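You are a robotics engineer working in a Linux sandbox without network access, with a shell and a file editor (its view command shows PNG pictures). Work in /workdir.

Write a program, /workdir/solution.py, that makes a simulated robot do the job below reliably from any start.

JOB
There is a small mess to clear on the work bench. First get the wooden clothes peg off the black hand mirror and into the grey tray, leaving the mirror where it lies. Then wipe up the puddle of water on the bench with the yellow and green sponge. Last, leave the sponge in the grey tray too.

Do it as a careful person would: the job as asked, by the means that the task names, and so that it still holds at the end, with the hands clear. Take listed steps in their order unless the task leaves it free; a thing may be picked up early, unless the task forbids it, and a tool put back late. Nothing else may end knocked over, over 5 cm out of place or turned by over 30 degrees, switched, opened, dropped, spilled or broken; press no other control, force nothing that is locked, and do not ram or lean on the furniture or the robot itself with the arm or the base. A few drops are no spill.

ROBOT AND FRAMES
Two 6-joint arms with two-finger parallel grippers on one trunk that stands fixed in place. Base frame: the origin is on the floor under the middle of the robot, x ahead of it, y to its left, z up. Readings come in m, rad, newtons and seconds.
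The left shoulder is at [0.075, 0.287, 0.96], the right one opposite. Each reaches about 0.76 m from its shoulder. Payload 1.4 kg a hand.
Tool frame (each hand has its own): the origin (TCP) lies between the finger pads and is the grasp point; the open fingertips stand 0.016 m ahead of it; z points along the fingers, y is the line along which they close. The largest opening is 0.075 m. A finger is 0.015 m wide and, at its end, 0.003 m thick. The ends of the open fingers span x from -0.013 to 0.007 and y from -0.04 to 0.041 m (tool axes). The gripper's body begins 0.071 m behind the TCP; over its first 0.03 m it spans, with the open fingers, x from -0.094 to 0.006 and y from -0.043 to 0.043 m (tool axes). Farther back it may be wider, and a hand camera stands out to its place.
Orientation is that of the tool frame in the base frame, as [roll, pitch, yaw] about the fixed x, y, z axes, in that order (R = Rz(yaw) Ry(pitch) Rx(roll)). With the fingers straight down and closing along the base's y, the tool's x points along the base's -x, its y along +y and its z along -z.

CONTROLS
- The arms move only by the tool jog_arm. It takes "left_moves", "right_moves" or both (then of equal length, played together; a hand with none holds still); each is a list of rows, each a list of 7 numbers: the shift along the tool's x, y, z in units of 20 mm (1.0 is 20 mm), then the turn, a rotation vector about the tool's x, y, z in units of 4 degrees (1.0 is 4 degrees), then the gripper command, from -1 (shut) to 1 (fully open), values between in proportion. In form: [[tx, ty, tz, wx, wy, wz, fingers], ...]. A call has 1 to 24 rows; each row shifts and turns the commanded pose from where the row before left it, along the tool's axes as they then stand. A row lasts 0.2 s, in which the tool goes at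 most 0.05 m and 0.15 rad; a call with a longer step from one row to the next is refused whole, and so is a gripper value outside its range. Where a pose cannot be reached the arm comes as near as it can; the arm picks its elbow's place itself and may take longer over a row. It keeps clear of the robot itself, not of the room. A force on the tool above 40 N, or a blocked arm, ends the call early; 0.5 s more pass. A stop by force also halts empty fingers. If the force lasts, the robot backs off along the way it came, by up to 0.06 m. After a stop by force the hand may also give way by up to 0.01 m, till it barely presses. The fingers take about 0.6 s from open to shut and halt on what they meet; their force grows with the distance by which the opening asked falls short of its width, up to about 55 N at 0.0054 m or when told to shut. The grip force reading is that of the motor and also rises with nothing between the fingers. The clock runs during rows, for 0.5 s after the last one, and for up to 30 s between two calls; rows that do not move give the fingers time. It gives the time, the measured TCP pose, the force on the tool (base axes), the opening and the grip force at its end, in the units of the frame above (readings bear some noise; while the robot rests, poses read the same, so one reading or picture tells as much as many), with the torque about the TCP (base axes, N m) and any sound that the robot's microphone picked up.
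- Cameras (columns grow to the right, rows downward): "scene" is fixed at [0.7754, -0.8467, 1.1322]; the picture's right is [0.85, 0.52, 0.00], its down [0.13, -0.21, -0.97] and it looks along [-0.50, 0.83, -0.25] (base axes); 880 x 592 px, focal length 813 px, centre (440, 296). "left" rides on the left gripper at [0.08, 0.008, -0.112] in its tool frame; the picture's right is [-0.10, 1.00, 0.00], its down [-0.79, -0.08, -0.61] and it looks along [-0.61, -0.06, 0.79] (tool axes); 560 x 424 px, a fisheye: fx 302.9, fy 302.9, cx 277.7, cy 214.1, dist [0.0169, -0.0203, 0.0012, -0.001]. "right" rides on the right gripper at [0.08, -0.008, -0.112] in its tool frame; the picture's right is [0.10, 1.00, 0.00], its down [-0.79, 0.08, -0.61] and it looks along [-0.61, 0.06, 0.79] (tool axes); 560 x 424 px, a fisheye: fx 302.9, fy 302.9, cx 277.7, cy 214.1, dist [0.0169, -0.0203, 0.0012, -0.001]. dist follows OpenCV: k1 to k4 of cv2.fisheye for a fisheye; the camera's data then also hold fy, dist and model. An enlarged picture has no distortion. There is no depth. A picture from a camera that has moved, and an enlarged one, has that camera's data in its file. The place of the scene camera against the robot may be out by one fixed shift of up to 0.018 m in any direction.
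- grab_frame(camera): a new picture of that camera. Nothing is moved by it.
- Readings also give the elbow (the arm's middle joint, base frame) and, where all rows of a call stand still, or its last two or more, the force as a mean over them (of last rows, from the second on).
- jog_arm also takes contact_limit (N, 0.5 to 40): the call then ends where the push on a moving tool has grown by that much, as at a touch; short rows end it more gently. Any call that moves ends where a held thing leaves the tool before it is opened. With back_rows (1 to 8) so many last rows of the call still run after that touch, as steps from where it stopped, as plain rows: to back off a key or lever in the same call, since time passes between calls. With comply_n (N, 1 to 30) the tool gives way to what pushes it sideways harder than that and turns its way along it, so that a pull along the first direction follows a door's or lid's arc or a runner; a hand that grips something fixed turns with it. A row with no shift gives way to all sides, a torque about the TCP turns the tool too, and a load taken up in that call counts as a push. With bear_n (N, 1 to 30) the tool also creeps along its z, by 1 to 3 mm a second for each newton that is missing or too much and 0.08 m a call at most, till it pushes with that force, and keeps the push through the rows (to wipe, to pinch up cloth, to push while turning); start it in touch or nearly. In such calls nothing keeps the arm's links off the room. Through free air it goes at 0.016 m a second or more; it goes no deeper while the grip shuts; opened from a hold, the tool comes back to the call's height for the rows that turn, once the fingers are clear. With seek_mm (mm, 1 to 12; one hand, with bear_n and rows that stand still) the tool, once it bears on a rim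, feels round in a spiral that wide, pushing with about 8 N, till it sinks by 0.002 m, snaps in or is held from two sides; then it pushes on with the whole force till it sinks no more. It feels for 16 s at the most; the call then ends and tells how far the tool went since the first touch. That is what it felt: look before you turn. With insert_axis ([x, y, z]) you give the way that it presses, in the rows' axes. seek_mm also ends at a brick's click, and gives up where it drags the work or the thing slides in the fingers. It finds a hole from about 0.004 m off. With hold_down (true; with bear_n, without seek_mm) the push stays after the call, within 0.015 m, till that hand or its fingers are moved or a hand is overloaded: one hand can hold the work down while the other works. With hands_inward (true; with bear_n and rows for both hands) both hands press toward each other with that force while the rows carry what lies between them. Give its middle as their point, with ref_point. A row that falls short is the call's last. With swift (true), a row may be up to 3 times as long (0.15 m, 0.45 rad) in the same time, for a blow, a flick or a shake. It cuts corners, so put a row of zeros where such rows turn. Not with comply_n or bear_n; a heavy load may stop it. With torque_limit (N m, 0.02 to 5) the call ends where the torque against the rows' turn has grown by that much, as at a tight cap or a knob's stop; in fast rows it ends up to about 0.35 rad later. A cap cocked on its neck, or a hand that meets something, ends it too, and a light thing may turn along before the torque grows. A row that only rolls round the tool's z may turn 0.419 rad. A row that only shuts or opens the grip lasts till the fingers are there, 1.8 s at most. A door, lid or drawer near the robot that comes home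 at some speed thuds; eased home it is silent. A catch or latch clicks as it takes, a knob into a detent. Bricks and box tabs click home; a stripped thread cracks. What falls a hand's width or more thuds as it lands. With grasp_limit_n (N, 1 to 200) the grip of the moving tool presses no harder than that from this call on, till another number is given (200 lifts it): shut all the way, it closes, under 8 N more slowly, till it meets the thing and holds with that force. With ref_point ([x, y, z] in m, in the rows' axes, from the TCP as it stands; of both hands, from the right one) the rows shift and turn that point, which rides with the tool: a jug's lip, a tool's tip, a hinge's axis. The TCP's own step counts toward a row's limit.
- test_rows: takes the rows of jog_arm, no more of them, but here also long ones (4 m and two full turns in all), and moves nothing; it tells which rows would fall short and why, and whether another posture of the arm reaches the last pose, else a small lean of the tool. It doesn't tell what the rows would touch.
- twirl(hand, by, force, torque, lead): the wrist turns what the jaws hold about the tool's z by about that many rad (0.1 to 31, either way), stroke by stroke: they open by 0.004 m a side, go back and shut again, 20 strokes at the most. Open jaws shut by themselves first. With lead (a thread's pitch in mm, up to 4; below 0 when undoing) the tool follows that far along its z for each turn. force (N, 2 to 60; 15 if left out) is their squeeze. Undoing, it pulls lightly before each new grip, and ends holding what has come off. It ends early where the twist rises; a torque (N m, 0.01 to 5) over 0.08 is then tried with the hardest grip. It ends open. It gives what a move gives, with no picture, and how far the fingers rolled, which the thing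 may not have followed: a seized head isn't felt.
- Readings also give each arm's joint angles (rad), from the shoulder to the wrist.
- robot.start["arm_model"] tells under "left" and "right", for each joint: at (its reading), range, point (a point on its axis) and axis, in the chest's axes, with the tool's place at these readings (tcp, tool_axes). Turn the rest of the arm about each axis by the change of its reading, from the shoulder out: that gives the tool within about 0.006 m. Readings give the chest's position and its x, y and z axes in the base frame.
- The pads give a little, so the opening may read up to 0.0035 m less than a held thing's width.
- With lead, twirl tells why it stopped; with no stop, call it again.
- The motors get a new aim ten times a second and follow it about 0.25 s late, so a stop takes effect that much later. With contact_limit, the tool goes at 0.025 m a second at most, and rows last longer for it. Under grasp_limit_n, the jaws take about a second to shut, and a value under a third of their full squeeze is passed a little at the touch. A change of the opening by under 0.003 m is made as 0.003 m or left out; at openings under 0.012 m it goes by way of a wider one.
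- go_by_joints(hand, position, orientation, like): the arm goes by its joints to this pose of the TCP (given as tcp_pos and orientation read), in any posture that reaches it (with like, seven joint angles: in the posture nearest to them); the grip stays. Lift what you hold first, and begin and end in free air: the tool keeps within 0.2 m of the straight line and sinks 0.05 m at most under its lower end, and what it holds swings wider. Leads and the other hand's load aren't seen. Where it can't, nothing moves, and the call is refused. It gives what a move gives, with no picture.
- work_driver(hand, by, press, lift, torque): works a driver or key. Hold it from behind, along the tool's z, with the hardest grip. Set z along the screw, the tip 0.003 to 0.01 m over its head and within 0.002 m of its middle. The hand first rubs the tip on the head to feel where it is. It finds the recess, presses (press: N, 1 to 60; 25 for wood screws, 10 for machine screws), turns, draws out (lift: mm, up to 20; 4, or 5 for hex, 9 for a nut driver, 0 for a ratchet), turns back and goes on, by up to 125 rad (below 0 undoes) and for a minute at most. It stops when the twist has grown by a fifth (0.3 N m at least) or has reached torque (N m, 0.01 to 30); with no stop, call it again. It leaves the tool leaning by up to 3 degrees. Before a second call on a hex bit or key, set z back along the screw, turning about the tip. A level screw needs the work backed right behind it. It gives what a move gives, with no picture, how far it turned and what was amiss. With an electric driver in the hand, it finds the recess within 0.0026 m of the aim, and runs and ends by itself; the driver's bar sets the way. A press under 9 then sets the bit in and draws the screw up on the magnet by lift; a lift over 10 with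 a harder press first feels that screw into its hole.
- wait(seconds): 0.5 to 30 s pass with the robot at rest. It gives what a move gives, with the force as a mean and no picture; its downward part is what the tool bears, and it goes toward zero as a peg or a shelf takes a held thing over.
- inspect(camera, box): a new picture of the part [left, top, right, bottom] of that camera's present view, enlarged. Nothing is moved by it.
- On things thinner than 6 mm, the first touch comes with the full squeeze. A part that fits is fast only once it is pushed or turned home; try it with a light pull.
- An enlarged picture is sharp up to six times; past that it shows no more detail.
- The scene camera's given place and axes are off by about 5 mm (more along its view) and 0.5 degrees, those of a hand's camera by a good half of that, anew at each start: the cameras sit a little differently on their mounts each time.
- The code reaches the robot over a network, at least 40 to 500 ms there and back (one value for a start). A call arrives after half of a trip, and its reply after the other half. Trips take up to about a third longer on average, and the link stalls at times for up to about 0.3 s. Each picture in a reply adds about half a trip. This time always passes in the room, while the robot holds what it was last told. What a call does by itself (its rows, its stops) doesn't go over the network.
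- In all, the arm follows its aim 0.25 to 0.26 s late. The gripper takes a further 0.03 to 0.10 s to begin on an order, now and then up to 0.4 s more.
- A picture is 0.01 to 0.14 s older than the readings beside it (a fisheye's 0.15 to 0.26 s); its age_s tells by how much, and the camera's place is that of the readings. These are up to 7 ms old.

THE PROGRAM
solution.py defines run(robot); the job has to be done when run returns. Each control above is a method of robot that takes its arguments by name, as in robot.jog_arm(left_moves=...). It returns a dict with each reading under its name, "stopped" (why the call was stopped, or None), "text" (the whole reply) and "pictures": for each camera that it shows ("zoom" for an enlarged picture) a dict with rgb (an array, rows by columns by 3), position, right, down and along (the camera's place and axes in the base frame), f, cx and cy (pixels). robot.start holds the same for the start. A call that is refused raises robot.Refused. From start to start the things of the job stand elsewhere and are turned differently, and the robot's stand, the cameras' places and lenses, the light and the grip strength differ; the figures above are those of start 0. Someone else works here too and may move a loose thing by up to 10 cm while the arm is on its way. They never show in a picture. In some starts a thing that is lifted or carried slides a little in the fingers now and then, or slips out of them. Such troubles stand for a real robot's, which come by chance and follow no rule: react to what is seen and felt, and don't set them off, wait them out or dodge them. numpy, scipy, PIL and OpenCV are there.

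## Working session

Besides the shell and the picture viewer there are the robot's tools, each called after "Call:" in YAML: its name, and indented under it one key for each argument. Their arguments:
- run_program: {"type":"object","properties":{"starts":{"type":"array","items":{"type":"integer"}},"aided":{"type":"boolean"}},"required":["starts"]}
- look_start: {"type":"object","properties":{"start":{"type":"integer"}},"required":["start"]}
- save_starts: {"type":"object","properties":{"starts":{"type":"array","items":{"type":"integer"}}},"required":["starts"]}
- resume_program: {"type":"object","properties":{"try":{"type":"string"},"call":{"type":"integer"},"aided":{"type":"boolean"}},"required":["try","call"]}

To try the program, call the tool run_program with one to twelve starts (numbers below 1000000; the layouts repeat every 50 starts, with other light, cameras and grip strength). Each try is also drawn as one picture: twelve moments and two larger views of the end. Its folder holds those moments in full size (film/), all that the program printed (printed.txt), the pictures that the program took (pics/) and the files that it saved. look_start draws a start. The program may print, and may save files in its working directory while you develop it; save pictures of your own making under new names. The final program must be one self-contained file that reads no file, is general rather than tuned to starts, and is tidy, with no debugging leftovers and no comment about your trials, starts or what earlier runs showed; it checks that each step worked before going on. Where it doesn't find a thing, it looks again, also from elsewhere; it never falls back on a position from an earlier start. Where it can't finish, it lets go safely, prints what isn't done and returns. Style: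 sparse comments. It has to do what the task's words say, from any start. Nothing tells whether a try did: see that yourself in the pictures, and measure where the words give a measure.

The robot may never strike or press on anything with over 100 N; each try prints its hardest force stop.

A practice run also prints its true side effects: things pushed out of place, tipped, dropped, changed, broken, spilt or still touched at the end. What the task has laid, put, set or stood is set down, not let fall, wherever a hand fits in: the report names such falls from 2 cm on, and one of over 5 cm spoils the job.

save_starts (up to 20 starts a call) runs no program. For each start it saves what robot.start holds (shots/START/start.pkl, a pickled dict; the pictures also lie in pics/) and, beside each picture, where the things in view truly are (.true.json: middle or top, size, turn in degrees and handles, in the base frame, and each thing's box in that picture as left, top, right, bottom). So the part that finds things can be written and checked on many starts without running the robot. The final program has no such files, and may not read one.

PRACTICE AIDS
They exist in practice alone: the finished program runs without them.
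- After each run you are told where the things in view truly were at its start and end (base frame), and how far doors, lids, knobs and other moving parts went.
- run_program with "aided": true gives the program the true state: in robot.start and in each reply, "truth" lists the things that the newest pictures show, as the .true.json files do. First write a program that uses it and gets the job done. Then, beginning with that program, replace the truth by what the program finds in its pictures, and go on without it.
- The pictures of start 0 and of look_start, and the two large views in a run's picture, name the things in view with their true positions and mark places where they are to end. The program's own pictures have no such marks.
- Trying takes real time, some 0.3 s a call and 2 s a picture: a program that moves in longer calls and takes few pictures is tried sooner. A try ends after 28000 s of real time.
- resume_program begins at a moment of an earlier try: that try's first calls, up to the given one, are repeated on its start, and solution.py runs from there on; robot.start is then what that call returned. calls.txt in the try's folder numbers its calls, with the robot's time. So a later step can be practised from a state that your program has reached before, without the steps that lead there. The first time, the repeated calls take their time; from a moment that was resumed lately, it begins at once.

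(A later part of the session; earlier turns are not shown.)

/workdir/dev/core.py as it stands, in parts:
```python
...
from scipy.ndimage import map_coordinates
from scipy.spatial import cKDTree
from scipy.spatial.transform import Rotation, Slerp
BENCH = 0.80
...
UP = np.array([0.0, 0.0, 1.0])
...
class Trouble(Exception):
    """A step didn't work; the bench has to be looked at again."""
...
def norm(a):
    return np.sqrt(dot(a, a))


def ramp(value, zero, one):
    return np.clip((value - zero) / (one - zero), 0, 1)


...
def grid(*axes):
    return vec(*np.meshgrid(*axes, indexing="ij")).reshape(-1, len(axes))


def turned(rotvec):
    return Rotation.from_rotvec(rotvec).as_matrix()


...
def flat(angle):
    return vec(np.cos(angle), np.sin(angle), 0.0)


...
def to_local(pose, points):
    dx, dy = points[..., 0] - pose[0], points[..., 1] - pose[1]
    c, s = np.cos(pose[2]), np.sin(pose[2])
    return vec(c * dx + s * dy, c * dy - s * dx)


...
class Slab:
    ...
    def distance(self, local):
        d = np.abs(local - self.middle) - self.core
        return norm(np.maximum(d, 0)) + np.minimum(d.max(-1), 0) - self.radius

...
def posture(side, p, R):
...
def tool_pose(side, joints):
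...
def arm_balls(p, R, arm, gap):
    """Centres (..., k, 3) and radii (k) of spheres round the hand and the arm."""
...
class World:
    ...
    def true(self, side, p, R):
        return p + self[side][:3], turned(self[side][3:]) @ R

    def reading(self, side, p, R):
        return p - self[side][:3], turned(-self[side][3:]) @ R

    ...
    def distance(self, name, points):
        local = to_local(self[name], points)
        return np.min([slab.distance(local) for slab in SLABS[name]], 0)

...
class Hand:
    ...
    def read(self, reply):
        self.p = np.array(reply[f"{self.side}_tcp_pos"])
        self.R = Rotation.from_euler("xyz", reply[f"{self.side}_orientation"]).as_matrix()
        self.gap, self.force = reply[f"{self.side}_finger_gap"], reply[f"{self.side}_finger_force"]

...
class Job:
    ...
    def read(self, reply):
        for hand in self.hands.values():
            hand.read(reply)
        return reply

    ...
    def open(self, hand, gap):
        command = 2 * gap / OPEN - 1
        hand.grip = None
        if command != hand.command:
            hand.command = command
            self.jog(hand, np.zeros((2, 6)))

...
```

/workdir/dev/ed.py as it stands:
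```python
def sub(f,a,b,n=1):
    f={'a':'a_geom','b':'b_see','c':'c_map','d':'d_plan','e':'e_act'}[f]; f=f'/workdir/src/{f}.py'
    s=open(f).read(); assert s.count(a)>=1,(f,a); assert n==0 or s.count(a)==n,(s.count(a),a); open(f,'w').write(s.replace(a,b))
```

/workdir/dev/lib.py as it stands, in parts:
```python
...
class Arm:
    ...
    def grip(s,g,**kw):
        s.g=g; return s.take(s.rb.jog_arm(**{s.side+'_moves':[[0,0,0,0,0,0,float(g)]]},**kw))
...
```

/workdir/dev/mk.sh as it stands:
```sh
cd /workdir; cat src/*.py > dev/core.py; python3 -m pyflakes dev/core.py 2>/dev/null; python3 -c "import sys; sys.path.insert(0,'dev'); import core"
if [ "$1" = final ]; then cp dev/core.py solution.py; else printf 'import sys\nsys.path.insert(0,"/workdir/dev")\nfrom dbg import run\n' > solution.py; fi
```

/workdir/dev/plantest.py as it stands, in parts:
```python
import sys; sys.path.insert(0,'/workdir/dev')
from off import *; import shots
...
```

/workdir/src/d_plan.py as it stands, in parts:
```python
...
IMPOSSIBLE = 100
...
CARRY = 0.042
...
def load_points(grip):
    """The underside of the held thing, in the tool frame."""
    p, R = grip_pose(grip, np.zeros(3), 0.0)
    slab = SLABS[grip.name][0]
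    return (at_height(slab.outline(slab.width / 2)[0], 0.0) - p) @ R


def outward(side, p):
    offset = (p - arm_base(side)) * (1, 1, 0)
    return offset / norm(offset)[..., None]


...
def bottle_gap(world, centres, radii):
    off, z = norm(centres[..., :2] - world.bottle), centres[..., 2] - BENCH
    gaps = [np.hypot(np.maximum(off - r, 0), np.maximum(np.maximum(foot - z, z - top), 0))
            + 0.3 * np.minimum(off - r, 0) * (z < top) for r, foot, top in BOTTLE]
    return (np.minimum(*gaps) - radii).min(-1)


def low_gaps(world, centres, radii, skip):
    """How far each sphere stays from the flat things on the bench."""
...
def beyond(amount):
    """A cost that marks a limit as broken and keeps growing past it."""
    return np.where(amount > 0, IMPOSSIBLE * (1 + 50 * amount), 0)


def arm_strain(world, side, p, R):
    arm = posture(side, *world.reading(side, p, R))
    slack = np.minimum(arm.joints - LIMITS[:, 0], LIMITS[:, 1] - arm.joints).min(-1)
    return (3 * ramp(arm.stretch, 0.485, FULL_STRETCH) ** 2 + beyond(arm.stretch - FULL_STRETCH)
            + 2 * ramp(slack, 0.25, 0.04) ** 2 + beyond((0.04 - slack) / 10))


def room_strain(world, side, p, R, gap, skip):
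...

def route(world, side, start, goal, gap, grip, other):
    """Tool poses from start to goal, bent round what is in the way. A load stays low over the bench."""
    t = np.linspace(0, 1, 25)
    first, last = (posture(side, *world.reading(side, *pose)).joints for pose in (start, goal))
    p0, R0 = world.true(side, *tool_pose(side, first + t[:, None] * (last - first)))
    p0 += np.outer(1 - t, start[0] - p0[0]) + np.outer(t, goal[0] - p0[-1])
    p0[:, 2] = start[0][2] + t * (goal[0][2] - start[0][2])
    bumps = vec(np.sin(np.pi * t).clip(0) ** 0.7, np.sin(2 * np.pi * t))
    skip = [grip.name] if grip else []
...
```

View /workdir/runs/008_start0/film.png

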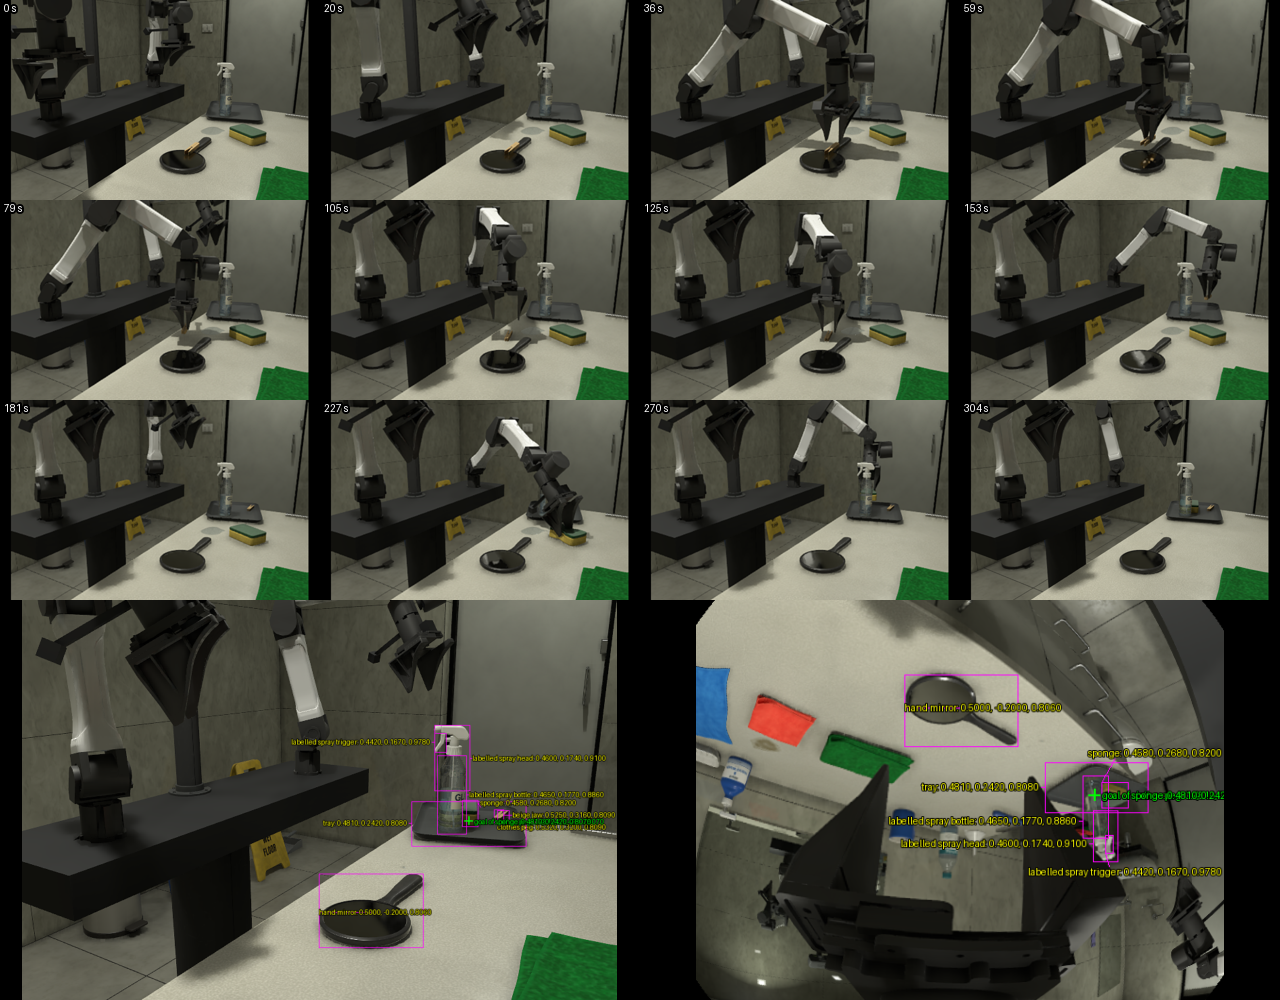

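```bash
cd /workdir && cat dev/plantest.py dev/pt.sh && cat > /tmp/e.py <<'EOF'
import sys; sys.path.insert(0,'/workdir/dev')
from ed import sub
s=open('/workdir/src/d_plan.py').read()
i=s.index('def route(')
s=s[:i]+'''def passage_cost(world, side, p, R, gap, grip, other):
    """The cost of passing through these poses. A load is best low and over the bench."""
    centres, radii = arm_balls(p, R, posture(side, p, R), gap)
    apart = cKDTree(other[0]).query(centres[:, ::2], distance_upper_bound=0.16)[0]
    apart = np.min(apart - radii[::2] - 0.04, -1).clip(-1, 1)
    cost = (5 * ramp(apart, 0.07, 0.01) ** 2 + beyond(0.01 - apart) + 20 * ramp(p[:, 0], 0.26, 0.2)
            + room_strain(world, side, p, R, gap, [grip.name] if grip else []))
    centres, radii = centres[:, :2], radii[:2]
    if grip:
        centres, radii = p[:, None] + load_points(grip) @ np.swapaxes(R, -1, -2), np.zeros(1)
        tall = bottle_gap(world, centres, radii)
        inside = np.maximum(to_local(world["front"], p)[:, 0], -world.distance("tray", p))
        cost += (8 * ramp(tall, 0.045, 0.008) ** 2 + beyond(0.008 - tall) + 15 * ramp(inside, 0.05, -0.03)
                 + 12 * np.maximum(centres[..., 2].min(-1) - BENCH - CARRY, 0))
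    low = low_gaps(world, centres, radii, [grip.name] if grip else [])
    low = np.minimum(low, centres[..., 2] - BENCH - 0.01).min(-1)
    return cost + 6 * ramp(low, 0.022 if grip else 0.04, 0.004) ** 2 + beyond(0.002 - low)


def cheapest_path(cost, start, goal):
    """Flat indices of the cheapest path between two nodes of a lattice of costs."""
    index = np.arange(cost.size).reshape(cost.shape)
    a, b = (np.concatenate([np.delete(index, end, axis).ravel() for axis in range(cost.ndim)])
            for end in (0, -1))
    graph = coo_matrix((cost.flat[a] + cost.flat[b] + 1, (a, b)), (cost.size, cost.size))
    before = dijkstra(graph, False, goal, True)[1]
    path = [start]
    while path[-1] != goal:
        path.append(before[path[-1]])
    return path


def route(world, side, start, goal, gap, grip, other):
    """Tool poses from start to goal, bent round what is in the way."""
    first, last = (posture(side, *world.reading(side, *pose)).joints for pose in (start, goal))
    steps = 1 + int(max(norm(goal[0] - start[0]) / 0.025, np.abs(last - first).max() / 0.15))

    def poses(nodes):
        along, out, up, yaw, pitch = nodes.T[..., None]
        p, R = world.true(side, *tool_pose(side, first + along / steps * (last - first)))
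        p[:, 2:] = start[0][2] + along / steps * (goal[0][2] - start[0][2])
        ahead = outward(side, p)
        return (p + 0.025 * (out * ahead + up * UP),
                turned(0.25 * pitch * np.cross(ahead, UP)) @ turned(0.25 * yaw * UP) @ R)

    def costs(nodes):
        p, R = poses(nodes)
        cost = arm_strain(world, side, p, R) + np.abs(nodes) @ (0, 0.02, 0.02, 0.05, 0.3)
        ok = (cost < IMPOSSIBLE) | ~nodes[:, 1:].any(1)
        cost[ok] += passage_cost(world, side, p[ok], R[ok], gap, grip, other)
        return np.where(ok, cost, 20 * cost)

    path = grid(np.arange(steps + 1.0), [0], [0], [0], [0])
    cost = costs(path)
    if (cost > np.linspace(cost[0], cost[-1], steps + 1) + 0.3).any():
        axes = np.arange(steps + 1.0), np.arange(-8, 4), np.arange(10), np.arange(-6, 7), (0, 1)
        nodes = grid(*axes)
        ends = np.flatnonzero(~nodes[:, 1:].any(1))[[0, -1]]
        path = nodes[cheapest_path(costs(nodes).reshape([len(a) for a in axes]), *ends)]
        cost = costs(path)
        for _ in range(12):
            smooth = (path[:-2] + 2 * path[1:-1] + path[2:]) / 4
            fine = costs(smooth) < cost[1:-1] + 0.4
            path[1:-1][fine] = smooth[fine]
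    if cost.max() > max(IMPOSSIBLE, cost[0] + 10, cost[-1] + 10):
        raise Trouble("no clear way for the arm")
    return list(zip(*poses(path)))[1:-1] + [goal]
'''
open('/workdir/src/d_plan.py','w').write(s)
sub('a','from scipy.spatial import cKDTree','from scipy.sparse import coo_matrix\nfrom scipy.sparse.csgraph import dijkstra\nfrom scipy.spatial import cKDTree')
EOF
python3 /tmp/e.py && bash dev/mk.sh; nproc
```

```text
import sys; sys.path.insert(0,'/workdir/dev')
from off import *; import shots
def make(i):
    d,T=shots.load(i); tp=tposes(T); w=World(); w.known=set(MODELS)
    for n in tp: w.state[SLOTS[n]]=tp[n]
    b=T.get('labelled spray bottle'); w.bottle_spot=to_local(tp['tray'],np.array(b['centre'][:2])) if b else np.array([-.058,.033])
    c=tp['mirror'][:2]+(-.02,.2); w.water=CELLS[norm((CELLS-c)/(.036,.042))<1]
    w.clutter=CELLS[(CELLS[:,0]>c[0]+.2)&(CELLS[:,1]<c[1]-.19)][::7]
    return w
HOME={'left':(np.array([.31,.38,1.07]),attitude(rad(-15),rad(28))),'right':(np.array([.31,-.36,1.07]),attitude(rad(35),rad(28)))}
def oth(side):
    o=OTHER[side]; return arm_balls(*HOME[o],posture(o,*HOME[o]),OPEN)
def sim(w,name):
    line=''
    for k in range(4):
        P=plan(w,name,k)
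        if P is None: return line+' NONE'
        g=P.grip; c,pose,roll=pick_options(w,g); p,R=grip_pose(g,pose,w.floor(name,pose),roll)
        line+=f' {g.side[0]}{np.degrees(g.pitch):.0f}/{np.degrees(roll):.0f}{"b" if g.back else ""}[{c:.0f},{P.cost:.0f}]'
        stops=[P.spot]
        if P.wipe:
            c,path=best_wipe(w,g,wipe_options(w)); line+=f' w{c:.0f}'; stops=[path[0],P.spot]
        try:
            route(w,g.side,HOME[g.side],(raised(g.side,entry(g,p,R),.03),R),OPEN,None,oth(g.side)); cur=(raised(g.side,p,CARRY),R)
            for s in stops:
                p,R=grip_pose(g,s,w.floor(name,s)); nxt=(raised(g.side,p,CARRY),R); way=route(w,g.side,cur,nxt,.03,g,oth(g.side))
                h=max((pp+load_points(g)@RR.T)[:,2].min() for pp,RR in way)-BENCH; f=min(pp[0] for pp,RR in way)-w['front'][0]
                if h>.06 or f<.03: line+=f' h{h*100:.0f}f{f*100:.0f}'
                cur=nxt
                if len(stops)==2 and s is stops[0]: p,R=grip_pose(g,path[-1],BENCH); cur=(raised(g.side,p,CARRY),R)
        except Trouble as e: line+=' NOROUTE'
        w.state[SLOTS[name]]=P.spot
        if P.wipe: w.water=w.water[:0]
        if P.final: return line
    return line
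if __name__=='__main__':
    for i in range(int(sys.argv[1]),int(sys.argv[2])):
        w=make(i); t=time.time(); w.sponge_spot=sponge_spot(w); print(i,'peg',sim(w,'peg').ljust(36),'sponge',sim(w,'sponge'),'%.0fs'%(time.time()-t),flush=True)
export OMP_NUM_THREADS=1 OPENBLAS_NUM_THREADS=1; cd /workdir; python3 dev/plantest.py 0 15 > tmp/p0.txt & sleep 3; python3 dev/plantest.py 15 30 > tmp/p1.txt; wait; cat tmp/p0.txt tmp/p1.txt
2
```

```bash
cd /workdir && time bash dev/pt.sh
```

```text
0 peg  r10/0[1,20] l26/0[0,15] h26f2       sponge  l35/4b[1,18] w4 h24f4 4s
1 peg  r10/0[1,16] l26/0[0,11]             sponge  l35/0b[0,4] w0 4s
2 peg  l42/0[1,14] h5f3                    sponge  l42/-4b[1,17] l28/0[0,8] w0 4s
3 peg  r10/0[1,10] l10/0[0,5]              sponge  l35/-4[2,14] w0 3s
4 peg  l34/4[2,8]                          sponge  r42/0[0,7] w2 2s
5 peg  r10/0[1,11] l10/0[0,6]              sponge  l48/0b[0,19] l28/0[0,8] w0 5s
6 peg  l34/8[3,16]                         sponge  l48/12[6,15] w0 3s
7 peg  l34/4[2,14]                         sponge  r42/-8[3,14] w2 4s
8 peg  r10/0[1,17] l10/0[0,12] h24f5       sponge  l35/0[3,17] w2 h16f3 4s
9 peg  l34/0[0,6]                          sponge  l35/4[0,5] w2 2s
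10 peg  l34/4[2,13]                         sponge  l35/0b[0,6] w0 3s
11 peg  l34/4[2,16]                         sponge  r42/-4[1,22] l28/0b[0,15] w2 h22f1 5s
12 peg  l42/8[3,11]                         sponge  l35/-4[1,5] w2 3s
13 peg  r10/0[1,16] l18/0[0,12] h26f5       sponge  l48/0b[0,21] w2 h4f2 h26f4 3s
14 peg  r10/0[1,20] l10/0[0,14] h24f1       sponge  r42/-16[8,30] w0 l28/0b[0,11] h24f6 4s
15 peg  l34/4[2,10]                         sponge  l35/4[0,4] w0 2s
16 peg  l34/4[2,19]                         sponge  l35/0b[2,22] w7 h10f7 4s
17 peg  r10/0[1,21] l18/0[0,16]             sponge  r42/4b[1,24] w0 l35/0b[0,12] h24f6 4s
18 peg  r42/0[0,11]                         sponge  r20/12[5,17] w0 l-10/0[0,6] 3s
19 peg  l42/8[3,11]                         sponge  l42/12[6,11] w1 3s
20 peg  r42/0[0,16]                         sponge  r48/-4b[1,18] l20/0[0,8] w0 3s
21 peg  r10/0[1,15] l18/0[0,11]             sponge  r28/-4[0,13] l35/0b[0,9] w0 h5f2 6s
22 peg  r42/0[0,12]                         sponge  l28/-4[2,15] w6 2s
23 peg  r10/0[1,17] l26/0[0,12]             sponge  r42/-4[0,12] l35/0b[0,4] w0 6s
24 peg  l34/8[3,15] h5f3                    sponge  r42/0b[0,19] l35/0b[0,11] w2 h4f3 h5f1 4s
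25 peg  r42/0[0,13]                         sponge  r28/-16[9,23] w0 l20/0[0,8] 3s
26 peg  r10/0[1,17] l10/0[0,12] h24f5       sponge  r28/0[0,18] w0 l28/0b[0,12] h17f15 5s
27 peg  r42/0[0,13] h5f3                    sponge  l35/0[0,12] w0 2s
28 peg  r42/0[0,12]                         sponge  l28/-4[1,10] w0 2s
29 peg  r10/0[1,17] l-10/0[1,11] h24f5      sponge  l42/12b[7,30] w7 h13f1 3s
real	0m56.619s
user	1m41.977s
sys	0m2.692s
```

```bash
cd /workdir && ls runs/008_start0 runs/008_start0/film | head -40; cat runs/008_start0/printed.txt; head -5 runs/008_start0/calls.txt; cat > dev/sum.py <<'EOF'
import sys,glob,re
for d in sorted(glob.glob(f'/workdir/runs/{sys.argv[1]}_start*'),key=lambda s:int(s.split('start')[1])):
    out=[];plan='';worst=0
    for l in open(d+'/log.txt'):
        t=l.split()
        if len(t)<2: continue
        if t[1]=='plan' and 'None' not in l:
            m=re.search(r'([\d.]+) (left|right) pitch (\S+) back (\S+) wipe (\w+) final (\w+)',l); plan=f"{m[2][0]}{m[3]}{'b' if float(m[4]) else ''}"; fin=m[6]
        elif t[1]=='PICK': out.append('|'+t[2][0].upper())
        elif t[1]=='WIPE': out.append('wipe:'+plan)
        elif t[1]=='PUT': out.append(('tray:' if fin=='True' else 'bench:')+plan)
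        elif t[1]=='WATER': out.append('w'+t[2])
        elif t[1]=='STOPPED': out.append('STOP#'+t[2])
        elif t[1]=='PRINT' and 'Done' not in l: out.append(f'<{t[0]}s '+' '.join(t[2:]).replace('; looking again','')[:50]+'>')
        elif t[1]=='Traceback': out.append('CRASH')
        elif t[1]=='END': out.append(f'| {t[0]}s {t[3]}c {t[5]}l')
    print(d.split('start')[1],' '.join(out))
EOF
python3 dev/sum.py 008
```

```text
runs/008_start0:
calls.txt
film
film.png
log.txt
ov
pics
printed.txt
solution.py

runs/008_start0/film:
00_0s.png
01_20s.png
02_36s.png
03_59s.png
04_79s.png
05_105s.png
06_125s.png
07_153s.png
08_181s.png
09_227s.png
10_270s.png
11_304s.png
no clear way for the arm; looking again
Done: peg and sponge are in the tray, and the bench is dry.
1 1.0 s jog_arm
2 2.0 s wait
3 3.2 s jog_arm
4 4.2 s wait
5 7.3 s jog_arm
0 |P bench:r10 |P tray:l26 |S <166s no clear way for the arm> |S wipe:l42b tray:l42b w0 w0 | 304s 229c 36l
1 |P bench:r10 |P tray:l26 |S wipe:l35 tray:l35 w0 w0 | 339s 184c 29l
```

Call:
run_program:
  starts: [2,3,4,5,6,7,8,9]

```text
start 2: the program ran to its end; ended at 569 s after 388 calls; force stops 0; side effects: none; picture: runs/009_start2/film.png
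truly, at the start (base frame, m): clothes peg middle [0.496, -0.1, 0.817], turned -90.0 degrees; tray middle [0.495, 0.301, 0.808], turned 6.0 degrees; sponge middle [0.633, -0.022, 0.816]; hand mirror middle [0.5, -0.1, 0.806], turned -90.0 degrees; labelled spray head middle [0.432, 0.333, 0.91], turned -77.0 degrees; labelled spray trigger middle [0.428, 0.352, 0.978], turned to -0.0 degrees (shut 0.0, open 22.0); labelled spray bottle middle [0.433, 0.328, 0.886], turned -77.0 degrees; beige jaw middle [0.504, -0.096, 0.817], turned to -0.0 degrees (shut 0.0, open 16.0); top left drawer middle [0.59, 0.235, 0.667], slid to 0.0 (shut 0.0, open 0.4)
truly, at the end (base frame, m): clothes peg middle [0.436, 0.247, 0.809], turned 67.0 degrees; tray middle [0.495, 0.301, 0.808], turned 6.0 degrees; sponge middle [0.564, 0.258, 0.82]; hand mirror middle [0.5, -0.1, 0.806], turned -90.0 degrees; labelled spray trigger middle [0.428, 0.352, 0.978], turned to -0.0 degrees (shut 0.0, open 22.0); labelled spray head middle [0.432, 0.333, 0.91], turned -77.0 degrees; labelled spray bottle middle [0.434, 0.328, 0.886], turned -77.0 degrees; beige jaw middle [0.428, 0.246, 0.809], turned to -0.0 degrees (shut 0.0, open 16.0)
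truly, parts that move: labelled spray trigger turns from 0 (shut) to 22 (open) degrees: -0 at the start, -0 to -0 on the way, -0 at the end; beige jaw turns from 0 (shut) to 16 (open) degrees: -0 at the start, -0 to -0 on the way, -0 at the end; top left drawer slides from 0 (shut) to 400 (open) mm: 0 at the start, 0 to 0 on the way, 0 at the end; left cupboard door turns from 0 (shut) to 95 (open) degrees: 0 at the start, 0 to 0 on the way, 0 at the end; middle left drawer slides from 0 (shut) to 400 (open) mm: 0 at the start, 0 to 0 on the way, 0 at the end
the hand doesn't get to the peg; looking again
the hand doesn't get to the peg; looking again
the hand doesn't get to the peg; looking again
Done: peg and sponge are in the tray, and the bench is dry.

start 3: the program ran to its end; ended at 303 s after 227 calls; force stops 0; side effects: none; picture: runs/009_start3/film.png
truly, at the start (base frame, m): clothes peg middle [0.496, -0.1, 0.817], turned -90.0 degrees; tray middle [0.48, 0.303, 0.808], turned 1.0 degrees; sponge middle [0.636, 0.08, 0.816]; hand mirror middle [0.5, -0.1, 0.806], turned -90.0 degrees; labelled spray head middle [0.42, 0.341, 0.91], turned -82.0 degrees; labelled spray bottle middle [0.421, 0.335, 0.886], turned -82.0 degrees; beige jaw middle [0.504, -0.096, 0.817], turned to -0.0 degrees (shut 0.0, open 16.0); top left drawer middle [0.59, 0.235, 0.667], slid to 0.0 (shut 0.0, open 0.4)
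truly, at the end (base frame, m): clothes peg middle [0.554, 0.342, 0.809], turned 61.0 degrees; tray middle [0.48, 0.303, 0.808], turned 1.0 degrees; sponge middle [0.54, 0.254, 0.82]; hand mirror middle [0.5, -0.1, 0.806], turned -90.0 degrees; labelled spray trigger middle [0.417, 0.36, 0.978], turned to -0.0 degrees (shut 0.0, open 22.0); labelled spray head middle [0.42, 0.341, 0.91], turned -82.0 degrees; labelled spray bottle middle [0.421, 0.335, 0.886], turned -82.0 degrees; beige jaw middle [0.546, 0.342, 0.809], turned to -0.0 degrees (shut 0.0, open 16.0)
truly, parts that move: beige jaw turns from 0 (shut) to 16 (open) degrees: -0 at the start, -0 to -0 on the way, -0 at the end; top left drawer slides from 0 (shut) to 400 (open) mm: 0 at the start, 0 to 0 on the way, 0 at the end; labelled spray trigger turns from 0 (shut) to 22 (open) degrees: -0 at the start, -0 to -0 on the way, -0 at the end; left cupboard door turns from 0 (shut) to 95 (open) degrees: 0 at the start, 0 to 0 on the way, 0 at the end; middle left drawer slides from 0 (shut) to 400 (open) mm: 0 at the start, 0 to 0 on the way, 0 at the end
Done: peg and sponge are in the tray, and the bench is dry.

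start 4: the program ran to its end; ended at 216 s after 146 calls; force stops 0; side effects: none; picture: runs/009_start4/film.png
truly, at the start (base frame, m): clothes peg middle [0.446, -0.15, 0.817], turned -90.0 degrees; tray middle [0.47, 0.24, 0.808], turned -90.0 degrees; sponge middle [0.572, -0.013, 0.816]; hand mirror middle [0.45, -0.15, 0.806], turned -90.0 degrees; labelled spray head middle [0.509, 0.299, 0.91], turned -173.0 degrees; labelled spray trigger middle [0.528, 0.301, 0.978], turned to -0.0 degrees (shut 0.0, open 22.0); labelled spray bottle middle [0.503, 0.298, 0.886], turned -173.0 degrees; beige jaw middle [0.454, -0.146, 0.817], turned to -0.0 degrees (shut 0.0, open 16.0); top left drawer middle [0.54, 0.185, 0.667], slid to 0.0 (shut 0.0, open 0.4)
truly, at the end (base frame, m): clothes peg middle [0.524, 0.177, 0.809], turned 75.0 degrees; tray middle [0.47, 0.24, 0.808], turned -90.0 degrees; sponge middle [0.446, 0.206, 0.82]; hand mirror middle [0.45, -0.15, 0.806], turned -90.0 degrees; labelled spray head middle [0.509, 0.299, 0.91], turned -173.0 degrees; labelled spray trigger middle [0.528, 0.301, 0.978], turned to -0.0 degrees (shut 0.0, open 22.0); labelled spray bottle middle [0.503, 0.298, 0.886], turned -173.0 degrees; beige jaw middle [0.516, 0.175, 0.809], turned to -0.0 degrees (shut 0.0, open 16.0)
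truly, parts that move: labelled spray trigger turns from 0 (shut) to 22 (open) degrees: -0 at the start, -0 to -0 on the way, -0 at the end; beige jaw turns from 0 (shut) to 16 (open) degrees: -0 at the start, -0 to -0 on the way, -0 at the end; top left drawer slides from 0 (shut) to 400 (open) mm: 0 at the start, 0 to 0 on the way, 0 at the end; left cupboard door turns from 0 (shut) to 95 (open) degrees: 0 at the start, 0 to 0 on the way, 0 at the end; middle left drawer slides from 0 (shut) to 400 (open) mm: 0 at the start, 0 to 0 on the way, 0 at the end
Done: peg and sponge are in the tray, and the bench is dry.

start 5: the program ran to its end; ended at 658 s after 436 calls; force stops 0; side effects: sponge was laid on the spill, not wiped over it; picture: runs/009_start5/film.png
truly, at the start (base frame, m): clothes peg middle [0.496, -0.15, 0.817], turned -90.0 degrees; tray middle [0.487, 0.266, 0.808], turned -2.0 degrees; sponge middle [0.63, -0.067, 0.816]; hand mirror middle [0.5, -0.15, 0.806], turned -90.0 degrees; labelled spray head middle [0.429, 0.307, 0.91], turned -85.0 degrees; labelled spray trigger middle [0.427, 0.326, 0.978], turned to -0.0 degrees (shut 0.0, open 22.0); labelled spray bottle middle [0.43, 0.301, 0.886], turned -85.0 degrees; beige jaw middle [0.504, -0.146, 0.817], turned to -0.0 degrees (shut 0.0, open 16.0)
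truly, at the end (base frame, m): clothes peg middle [0.563, 0.3, 0.809], turned 57.0 degrees; tray middle [0.487, 0.266, 0.808], turned -2.0 degrees; sponge middle [0.613, -0.091, 0.833]; hand mirror middle [0.5, -0.15, 0.806], turned -90.0 degrees; labelled spray trigger middle [0.428, 0.326, 0.978], turned to -0.0 degrees (shut 0.0, open 22.0); labelled spray head middle [0.429, 0.307, 0.91], turned -85.0 degrees; cleaning cloth middle [0.759, -0.238, 0.809], its own corners [[0.7, -0.14, 0.802], [0.699, -0.155, 0.807], [0.684, -0.154, 0.81], [0.709, -0.143, 0.816]], 29% lying open; labelled spray bottle middle [0.43, 0.301, 0.886], turned -85.0 degrees; top left drawer middle [0.59, 0.185, 0.667], slid to 0.0 (shut 0.0, open 0.4); beige jaw middle [0.555, 0.301, 0.809], turned to -0.0 degrees (shut 0.0, open 16.0); basin plug middle [0.99, -0.12, 0.815], turned -90.0 degrees; cleaning cloth middle [0.739, -0.446, 0.806], its own corners [[0.686, -0.375, 0.802], [0.682, -0.385, 0.802], [0.682, -0.383, 0.806], [0.691, -0.376, 0.807]], 27% lying open; mug middle [1.02, 0.02, 0.847], turned 60.0 degrees; squeegee middle [0.79, 0.29, 0.812], turned -2.0 degrees
truly, parts that move: labelled spray trigger turns from 0 (shut) to 22 (open) degrees: -0 at the start, -0 to -0 on the way, -0 at the end; beige jaw turns from 0 (shut) to 16 (open) degrees: -0 at the start, -0 to -0 on the way, -0 at the end; top left drawer slides from 0 (shut) to 400 (open) mm: 0 at the start, 0 to 0 on the way, 0 at the end; left cupboard door turns from 0 (shut) to 95 (open) degrees: 0 at the start, 0 to 0 on the way, 0 at the end; middle left drawer slides from 0 (shut) to 400 (open) mm: 0 at the start, 0 to 0 on the way, 0 at the end
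the sponge isn't where it was; looking again
the sponge isn't where it was; looking again
the sponge isn't where it was; looking again
the sponge isn't where it was; looking again
the sponge isn't where it was; looking again
the sponge isn't where it was; looking again
the sponge isn't where it was; looking again
the sponge isn't where it was; looking again
the sponge isn't where it was; looking again
the sponge isn't where it was; looking again
the sponge isn't where it was; looking again
the sponge isn't where it was; looking again
the sponge isn't where it was; looking again
the sponge isn't where it was; looking again
the sponge isn't where it was; looking again
Not finished: the sponge isn't where it was

start 6: the program ran to its end; ended at 544 s after 378 calls; force stops 0; side effects: none; picture: runs/009_start6/film.png
truly, at the start (base frame, m): clothes peg middle [0.496, -0.1, 0.817], turned -90.0 degrees; tray middle [0.481, 0.351, 0.808], turned -174.0 degrees; sponge middle [0.642, 0.051, 0.816]; hand mirror middle [0.5, -0.1, 0.806], turned -90.0 degrees; labelled spray trigger middle [0.549, 0.3, 0.978], turned to -0.0 degrees (shut 0.0, open 22.0); labelled spray head middle [0.544, 0.319, 0.91], turned 103.0 degrees; labelled spray bottle middle [0.543, 0.325, 0.886], turned 103.0 degrees; beige jaw middle [0.504, -0.096, 0.817], turned to -0.0 degrees (shut 0.0, open 16.0)
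truly, at the end (base frame, m): clothes peg middle [0.433, 0.317, 0.809], turned 66.0 degrees; tray middle [0.481, 0.351, 0.808], turned -174.0 degrees; sponge middle [0.59, 0.039, 0.833]; hand mirror middle [0.499, -0.1, 0.806], turned -90.0 degrees; labelled spray head middle [0.544, 0.319, 0.91], turned 103.0 degrees; labelled spray trigger middle [0.549, 0.3, 0.978], turned to -0.0 degrees (shut 0.0, open 22.0); beige jaw middle [0.425, 0.316, 0.809], turned to -0.0 degrees (shut 0.0, open 16.0); labelled spray bottle middle [0.543, 0.325, 0.886], turned 103.0 degrees
truly, parts that move: labelled spray trigger turns from 0 (shut) to 22 (open) degrees: -0 at the start, -0 to -0 on the way, -0 at the end; beige jaw turns from 0 (shut) to 16 (open) degrees: -0 at the start, -0 to -0 on the way, -0 at the end; top left drawer slides from 0 (shut) to 400 (open) mm: 0 at the start, 0 to 0 on the way, 0 at the end; left cupboard door turns from 0 (shut) to 95 (open) degrees: 0 at the start, 0 to 0 on the way, 0 at the end; middle left drawer slides from 0 (shut) to 400 (open) mm: 0 at the start, 0 to 0 on the way, 0 at the end
the hand doesn't get to the peg; looking again
the sponge isn't where it was; looking again
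the left arm stopped: stopped in row 8 (left hand): the arm was blocked; the commanded pose is now the measure
the sponge isn't where it was; looking again
no grip on the sponge is within reach; looking again
no grip on the sponge is within reach; looking again
no grip on the sponge is within reach; looking again
no grip on the sponge is within reach; looking again
no grip on the sponge is within reach; looking again
no grip on the sponge is within reach; looking again
no grip on the sponge is within reach; looking again
no grip on the sponge is within reach; looking again
no grip on the sponge is within reach; looking again
no grip on the sponge is within reach; looking again
no grip on the sponge is within reach; looking again
Not finished: no grip on the sponge is within reach

start 7: the program ran to its end; ended at 649 s after 375 calls; force stops 0; side effects: sponge was laid on the spill, not wiped over it; picture: runs/009_start7/film.png
truly, at the start (base frame, m): clothes peg middle [0.446, -0.15, 0.817], turned -90.0 degrees; tray middle [0.457, 0.216, 0.808], turned 179.0 degrees; sponge middle [0.574, -0.116, 0.816]; hand mirror middle [0.45, -0.15, 0.806], turned -90.0 degrees; labelled spray trigger middle [0.517, 0.157, 0.978], turned to -0.0 degrees (shut 0.0, open 22.0); labelled spray head middle [0.515, 0.176, 0.91], turned 96.0 degrees; labelled spray bottle middle [0.515, 0.182, 0.886], turned 96.0 degrees; beige jaw middle [0.454, -0.146, 0.817], turned to -0.0 degrees (shut 0.0, open 16.0); top left drawer middle [0.54, 0.185, 0.667], slid to 0.0 (shut 0.0, open 0.4)
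truly, at the end (base frame, m): clothes peg middle [0.405, 0.268, 0.809], turned -16.0 degrees; tray middle [0.457, 0.216, 0.808], turned 179.0 degrees; sponge middle [0.555, -0.123, 0.833]; hand mirror middle [0.45, -0.15, 0.806], turned -90.0 degrees; cleaning cloth middle [0.709, -0.238, 0.809], its own corners [[0.65, -0.139, 0.802], [0.649, -0.155, 0.807], [0.634, -0.154, 0.81], [0.659, -0.143, 0.816]], 29% lying open; labelled spray trigger middle [0.517, 0.157, 0.978], turned to -0.0 degrees (shut 0.0, open 22.0); labelled spray bottle middle [0.515, 0.182, 0.886], turned 96.0 degrees; labelled spray head middle [0.515, 0.176, 0.91], turned 96.0 degrees; beige jaw middle [0.403, 0.276, 0.809], turned to -0.0 degrees (shut 0.0, open 16.0); top left drawer middle [0.54, 0.185, 0.667], slid to 0.0 (shut 0.0, open 0.4); cleaning cloth middle [0.689, -0.446, 0.806], its own corners [[0.636, -0.374, 0.802], [0.632, -0.385, 0.802], [0.632, -0.383, 0.806], [0.641, -0.376, 0.807]], 27% lying open; mug middle [0.97, 0.02, 0.847], turned 60.0 degrees
truly, parts that move: labelled spray trigger turns from 0 (shut) to 22 (open) degrees: -0 at the start, -0 to -0 on the way, -0 at the end; beige jaw turns from 0 (shut) to 16 (open) degrees: -0 at the start, -0 to -0 on the way, -0 at the end; top left drawer slides from 0 (shut) to 400 (open) mm: 0 at the start, 0 to 0 on the way, 0 at the end; left cupboard door turns from 0 (shut) to 95 (open) degrees: 0 at the start, 0 to 0 on the way, 0 at the end; middle left drawer slides from 0 (shut) to 400 (open) mm: 0 at the start, 0 to 0 on the way, 0 at the end
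the sponge isn't where it was; looking again
the sponge isn't where it was; looking again
the sponge isn't where it was; looking again
the sponge isn't where it was; looking again
the sponge isn't where it was; looking again
the sponge isn't where it was; looking again
the sponge isn't where it was; looking again
the sponge isn't where it was; looking again
the sponge isn't where it was; looking again
the sponge isn't where it was; looking again
the sponge isn't where it was; looking again
the sponge isn't where it was; looking again
the sponge isn't where it was; looking again
the sponge isn't where it was; looking again
the sponge isn't where it was; looking again
Not finished: the sponge isn't where it was

start 8: the program ran to its end; ended at 253 s after 183 calls; force stops 0; side effects: sponge was laid on the spill, not wiped over it; picture: runs/009_start8/film.png
truly, at the start (base frame, m): clothes peg middle [0.446, -0.2, 0.817], turned -90.0 degrees; tray middle [0.47, 0.234, 0.808], turned 102.0 degrees; sponge middle [0.552, 0.027, 0.816]; hand mirror middle [0.45, -0.2, 0.806], turned -90.0 degrees; labelled spray trigger middle [0.426, 0.162, 0.978], turned to -0.0 degrees (shut 0.0, open 22.0); labelled spray head middle [0.444, 0.168, 0.91], turned 19.0 degrees; labelled spray bottle middle [0.45, 0.17, 0.886], turned 19.0 degrees; beige jaw middle [0.454, -0.196, 0.817], turned to -0.0 degrees (shut 0.0, open 16.0); top left drawer middle [0.54, 0.135, 0.667], slid to 0.0 (shut 0.0, open 0.4)
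truly, at the end (base frame, m): clothes peg middle [0.405, 0.283, 0.809], turned 59.0 degrees; tray middle [0.47, 0.234, 0.808], turned 102.0 degrees; sponge middle [0.484, 0.291, 0.82]; hand mirror middle [0.45, -0.2, 0.806], turned -90.0 degrees; labelled spray trigger middle [0.427, 0.162, 0.978], turned to -0.0 degrees (shut 0.0, open 22.0); labelled spray head middle [0.445, 0.168, 0.91], turned 19.0 degrees; beige jaw middle [0.397, 0.284, 0.809], turned to -0.0 degrees (shut 0.0, open 16.0); labelled spray bottle middle [0.45, 0.17, 0.886], turned 19.0 degrees
truly, parts that move: labelled spray trigger turns from 0 (shut) to 22 (open) degrees: -0 at the start, -0 to -0 on the way, -0 at the end; beige jaw turns from 0 (shut) to 16 (open) degrees: -0 at the start, -0 to -0 on the way, -0 at the end; top left drawer slides from 0 (shut) to 400 (open) mm: 0 at the start, 0 to 0 on the way, 0 at the end; left cupboard door turns from 0 (shut) to 95 (open) degrees: 0 at the start, 0 to 0 on the way, 0 at the end; middle left drawer slides from 0 (shut) to 400 (open) mm: 0 at the start, 0 to 0 on the way, 0 at the end
Done: peg and sponge are in the tray, and the bench is dry.

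start 9: the program ran to its end; ended at 385 s after 280 calls; force stops 0; side effects: sponge was laid on the spill, not wiped over it; picture: runs/009_start9/film.png
truly, at the start (base frame, m): clothes peg middle [0.446, -0.1, 0.817], turned -90.0 degrees; tray middle [0.47, 0.29, 0.808], turned -90.0 degrees; sponge middle [0.571, 0.005, 0.816]; hand mirror middle [0.45, -0.1, 0.806], turned -90.0 degrees; labelled spray head middle [0.509, 0.349, 0.91], turned -173.0 degrees; labelled spray trigger middle [0.528, 0.351, 0.978], turned to -0.0 degrees (shut 0.0, open 22.0); labelled spray bottle middle [0.503, 0.348, 0.886], turned -173.0 degrees; beige jaw middle [0.454, -0.096, 0.817], turned to -0.0 degrees (shut 0.0, open 16.0); top left drawer middle [0.54, 0.235, 0.667], slid to 0.0 (shut 0.0, open 0.4)
truly, at the end (base frame, m): clothes peg middle [0.531, 0.223, 0.809], turned 60.0 degrees; tray middle [0.47, 0.29, 0.808], turned -90.0 degrees; sponge middle [0.445, 0.24, 0.82]; hand mirror middle [0.45, -0.1, 0.806], turned -90.0 degrees; labelled spray head middle [0.509, 0.349, 0.91], turned -173.0 degrees; labelled spray trigger middle [0.528, 0.351, 0.978], turned to -0.0 degrees (shut 0.0, open 22.0); labelled spray bottle middle [0.503, 0.348, 0.886], turned -173.0 degrees; beige jaw middle [0.523, 0.224, 0.809], turned to -0.0 degrees (shut 0.0, open 16.0)
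truly, parts that move: labelled spray trigger turns from 0 (shut) to 22 (open) degrees: -0 at the start, -0 to -0 on the way, -0 at the end; beige jaw turns from 0 (shut) to 16 (open) degrees: -0 at the start, -0 to -0 on the way, -0 at the end; top left drawer slides from 0 (shut) to 400 (open) mm: 0 at the start, 0 to 0 on the way, 0 at the end; left cupboard door turns from 0 (shut) to 95 (open) degrees: 0 at the start, 0 to 0 on the way, 0 at the end; middle left drawer slides from 0 (shut) to 400 (open) mm: 0 at the start, 0 to 0 on the way, 0 at the end
the hand doesn't get to the peg; looking again
the hand doesn't get to the peg; looking again
the hand doesn't get to the peg; looking again
Done: peg and sponge are in the tray, and the bench is dry.
```

```bash
cd /workdir && python3 dev/sum.py 009 | cut -c1-330; cat > dev/lg.sh <<'EOF'
# usage: lg.sh RUN t0 t1
d=$(ls -d /workdir/runs/*_start$1 | tail -1); case $1 in *_*) d=/workdir/runs/$1;; esac
awk -v a=$2 -v b=$3 '$1>=a && $1<=b' $d/log.txt | sed -E 's/ +/ /g; s/\[ /[/g; s/ \]/]/g; s/0\.([0-9]{3})/.\1/g; s/([0-9])\.( |\])/\1\2/g' | if [ "$4" = s ]; then sed -E 's/ peg \[.*//; s/ tcp \[[^]]*\]//'; elif [ "$4" = p ]; then sed -E 's/ sp \[[^]]*\]//; s/ tcp \[[^]]*\]//'; else cat; fi
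EOF
grep -n "PICK sponge\|PRINT" runs/009_start5/log.txt | head -4;  grep -n "PICK sponge\|PRINT" runs/009_start7/log.txt | head -4
```

```text
2 |P <91s the hand doesn't get to the peg> |P <154s the hand doesn't get to the peg> |P <244s the hand doesn't get to the peg> |P tray:l42 |S bench:l48b |S wipe:l28 tray:l28 w0 w0 | 568s 388c 63l
3 |P bench:r18 |P tray:l18 |S bench:l35b |S wipe:l28 tray:l28 w0 w0 | 303s 227c 35l
4 |P tray:l34 |S wipe:r35b tray:r35b w0 w0 | 216s 146c 22l
5 |P bench:r10 |P tray:l18 |S <180s the sponge isn't where it was> |S <225s the sponge isn't where it was> |S <265s the sponge isn't where it was> |S <298s the sponge isn't where it was> |S <332s the sponge isn't where it was> |S <362s the sponge isn't where it was> |S <394s the sponge isn't where it was> |S <427s the sponge isn
6 |P bench:r18 |P <106s the hand doesn't get to the peg> |P tray:l-10 |S <247s the sponge isn't where it was> STOP#189 <252s the left arm stopped: stopped in row 8 (left hand)> |S <312s the sponge isn't where it was> |S <347s no grip on the sponge is within reach> |S <366s no grip on the sponge is within reach> |S <387s no grip 
7 |P bench:r10 |P tray:l26 |S <152s the sponge isn't where it was> |S <191s the sponge isn't where it was> |S <224s the sponge isn't where it was> |S <258s the sponge isn't where it was> |S <293s the sponge isn't where it was> |S <331s the sponge isn't where it was> |S <368s the sponge isn't where it was> |S <406s the sponge isn
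8 |P bench:r10 |P tray:l10 |S wipe:l35 tray:l35 w0 w0 | 253s 183c 29l
9 |P <59s the hand doesn't get to the peg> |P <118s the hand doesn't get to the peg> |P <170s the hand doesn't get to the peg> |P tray:l34 |S wipe:l35 tray:l35 w0 w0 | 385s 280c 47l
78:  151 PICK sponge # 121
96:  180 PRINT the sponge isn't where it was; looking again
107:  202 PICK sponge # 160
121:  225 PRINT the sponge isn't where it was; looking again
60:  127 PICK sponge # 89
74:  152 PRINT the sponge isn't where it was; looking again
89:  183 PICK sponge # 126
94:  191 PRINT the sponge isn't where it was; looking again
```

```bash
cd /workdir && bash dev/lg.sh 5 151 190 s; bash dev/lg.sh 7 127 160 s;  bash dev/lg.sh 6 215 255 s
```

```text
 151 move l 1 [.556 .298 .863] err [0.6 0.6 2.5] 0.5 gap .0360 0.1N D .472 # 120
 151 look 19 l t0.9 p0.8 fix [11 -1 1] [0.1 -0.9 1.9] sp [.636 -.064 2.514]
 151 PICK sponge # 121
 151 plan sponge 18.3 left pitch 48 back .018 wipe False final False [.591 0.1 0]
 151 PARK right # 121
 158 move l 14 [.596 -.033 .902] err [2.1 1.4 15.6] 1.1 gap .0360 0.0N D .471 # 123
 160 move l 1 [.595 -.036 .888] err [1 -1.2 2.1] 0.4 gap .0360 0.1N D .470 # 125
 160 look 20 l m0.9 s0.9 fix [4 -5 1] [0.5 1.1 1.5] sp [.638 -.074 2.541]
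 164 move l 1 [.601 -.051 0.85] err [-3.5 0.6 -6.1] 1.2 gap .0750 0.0N D .476 # 129
 166 move l 1 [.605 -.053 .854] err [0.2 -1.3 -2] 0.1 gap .0750 0.1N D .477 # 131
 166 look 21 l m0.8 s0.9 fix [4 -7 -0] [0.6 1.3 1.7] sp [.638 -.076 2.535]
 168 move l 1 [.606 -.055 .854] err [0.8 -1.2 -2.4] 0.5 gap .0750 0.1N D .478 # 134
 170 move l 1 [.605 -.054 .852] err [-0.2 -0.2 -4.4] 0.4 gap .0750 0.1N D .477 # 136
 170 look 22 l m0.8 s0.9 fix [4 -9 -1] [0.7 1.3 1.7] sp [.639 -.077 2.537]
 173 move l 1 [.604 -.054 .851] err [-1.7 0.3 -5.5] 0.4 gap .0750 0.0N D .476 # 139
 175 move l 1 [.605 -.054 .854] err [-1 0.1 -1.8] 0.4 gap .0750 0.0N D .477 # 141
 175 look 23 l m0.8 s0.9 fix [4 -9 -1] [0.8 1.4 1.8] sp [.639 -.076 2.535]
 178 move l 1 [.628 -.067 .845] err [3.5 -1.3 19.3] 1.7 gap .0750 0.1N D .493 # 144
 180 move l 1 [.626 -.067 0.83] err [1.4 -0.9 4.7] 0.7 gap .0750 0.2N D .493 # 146
 180 look 24 l m0.8 fix [3 -11 0] [0.9 1.4 1.7] sp [.639 -.077 2.536]
 180 PRINT the sponge isn't where it was; looking again
 180 RECOVER # 147
 183 move l 1 [.606 -.056 .874] err [0.5 -1 -16.9] 1.1 gap .0750 0.1N D .482 # 149
 186 move l 1 [.605 -.055 .891] err [-0.6 0 0.5] 0.3 gap .0750 0.0N D .481 # 151
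 186 PARK left # 151
 127 move l 1 [.381 .277 .865] err [-1.1 0.5 -2.5] 0.3 gap .0358 0.1N D .288 # 88
 127 look 14 l f0.7 t0.9 m0.9 s0.9 p0.8 fix [3 0 7] [-0.3 -3.8 -1.3] sp [.581 -.102 1.807]
 127 PICK sponge # 89
 127 plan sponge 16.2 right pitch 42 back .000 wipe True final True [.411 .183 .261]
 127 PARK left # 89
 132 move l 10 [.313 .383 1.079] err [-0.6 2.5 1.5] 0.4 gap .0358 0.1N D .391 # 91
 139 move r 16 [.569 -.115 .898] err [-0.8 -2.5 5.8] 0.5 gap .0750 0.0N D .489 # 94
 139 look 15 r f0.7 t0.9 m0.7 s0.9 p0.8 fix [7 7 3] [1.2 -2.5 1] sp [.583 -.105 1.806]
 142 move r 1 [.585 -.108 .863] err [1.7 2.9 0.8] 0.5 gap .0750 0.0N D .497 # 97
 144 move r 1 [.585 -.108 .863] err [1.6 2.1 0.9] 0.5 gap .0750 0.0N D .498 # 99
 144 look 16 r f0.8 t0.9 m0.6 s1.0 p0.8 fix [6 8 3] [1.2 -2.8 1] sp [.582 -.105 1.801]
 146 move r 1 [.584 -0.11 .862] err [0.8 0.2 -0.6] 0.3 gap .0750 0.0N D .497 # 102
 146 look 17 r f0.8 t0.8 m0.7 s1.0 p0.8 fix [5 9 3] [1.2 -2.9 1] sp [.582 -.104 1.794]
 150 move r 1 [.581 -.106 0.84] err [-0.4 -2.1 8.9] 0.5 gap .0750 0.0N D .489 # 105
 152 move r 1 [.579 -.105 .831] err [-2.7 -0.4 0.1] 1.1 gap .0750 0.1N D .490 # 107
 152 look 18 r f0.8 m0.7 fix [5 9 3] [1.2 -3 0.9] sp [.582 -.104 1.794]
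 152 PRINT the sponge isn't where it was; looking again
 152 RECOVER # 108
 156 move r 1 [.556 -.111 .872] err [0.2 2.8 -19.1] 0.8 gap .0750 0.1N D .481 # 110
 158 move r 1 [.552 -.113 .888] err [-3.7 0.4 -3.5] 0.8 gap .0750 0.0N D .482 # 112
 158 PARK left # 112
 158 PARK right # 112
 215 move l 21 [.642 .091 .911] err [5.7 -2 18.1] 2.0 gap .0360 0.0N D .500 # 156
 218 move l 1 [.633 .093 .889] err [-3.1 -0.2 -4.1] 0.3 gap .0360 0.0N D .494 # 158
 218 look 27 l f0.7 m0.8 s0.9 fix [1 4 10] [-2.1 -4 -0.8] sp [.651 .055 1.658]
 224 move l 1 [.646 .085 .866] err [-0.1 0.2 3.2] 0.3 gap .0750 0.0N D .507 # 163
 226 move l 1 [.645 .085 0.86] err [-0.7 0.1 -2.9] 0.1 gap .0750 0.0N D .506 # 165
 226 look 28 l f0.7 m0.8 s0.8 fix [-1 3 10] [-1.8 -3.8 -1.1] sp [.652 .053 1.657]
 228 move l 1 [.646 .084 .857] err [-0.7 -0 -5.7] 0.3 gap .0750 0.0N D .508 # 168
 230 move l 1 [.645 .084 .857] err [-1.2 0.6 -6.2] 0.8 gap .0750 0.0N D .509 # 170
 230 look 29 l f0.7 m0.8 s0.8 fix [-2 3 9] [-1.8 -3.6 -1.3] sp [.652 .053 1.651]
 234 move l 1 [.647 .083 .865] err [-0.4 -0.3 2.2] 0.3 gap .0750 0.0N D .509 # 174
 237 move l 1 [.649 .082 0.87] err [1.9 -0.7 7.3] 0.5 gap .0750 0.1N D .512 # 177
 237 look 30 l f0.7 m0.8 s0.9 fix [-3 3 9] [-1.8 -3.7 -1.5] sp [.653 .052 1.65]
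 240 move l 1 [.648 .082 .863] err [-0.4 -0 -0] 0.3 gap .0750 0.0N D .512 # 180
 240 look 31 l f0.7 m0.8 s0.9 fix [-4 3 9] [-1.8 -3.7 -1.6] sp [.654 .051 1.643]
 245 move l 1 [.659 .071 .827] err [6.8 1.8 -4.7] 1.3 gap .0750 0.0N D .516 # 185
 247 move l 1 [0.65 0.07 .837] err [-2.7 1.2 4.5] 0.7 gap .0750 0.1N D .516 # 187
 247 look 32 l f0.8 m0.8 fix [-5 3 8] [-1.8 -3.7 -1.8] sp [.654 .051 1.641]
 247 PRINT the sponge isn't where it was; looking again
 247 RECOVER # 188
 252 STOPPED 189 stopped in row 8 (left hand): the arm was blocked; the commanded pose is now the measured one clock: 251.7 left_tcp_pos: [.6346, .0737, .8963] left_orientation: [2.939, .806, 1.726] left_contact_force: [-3.0, 0.5, -0.5] left_ft_torque: [-0.03, -0.07, -0.02] left_finger_gap: .075 left_finger_force: 0.1 left_joint angles: [.269, 1.089, 0.0, .648, .794, .974, -.867] left_elbow: [.304
 252 PRINT the left arm stopped: stopped in row 8 (left hand): the arm was blocked; the commanded pose is now the measured one; looking again
 252 RECOVER # 189
 252 PARK left # 189
```

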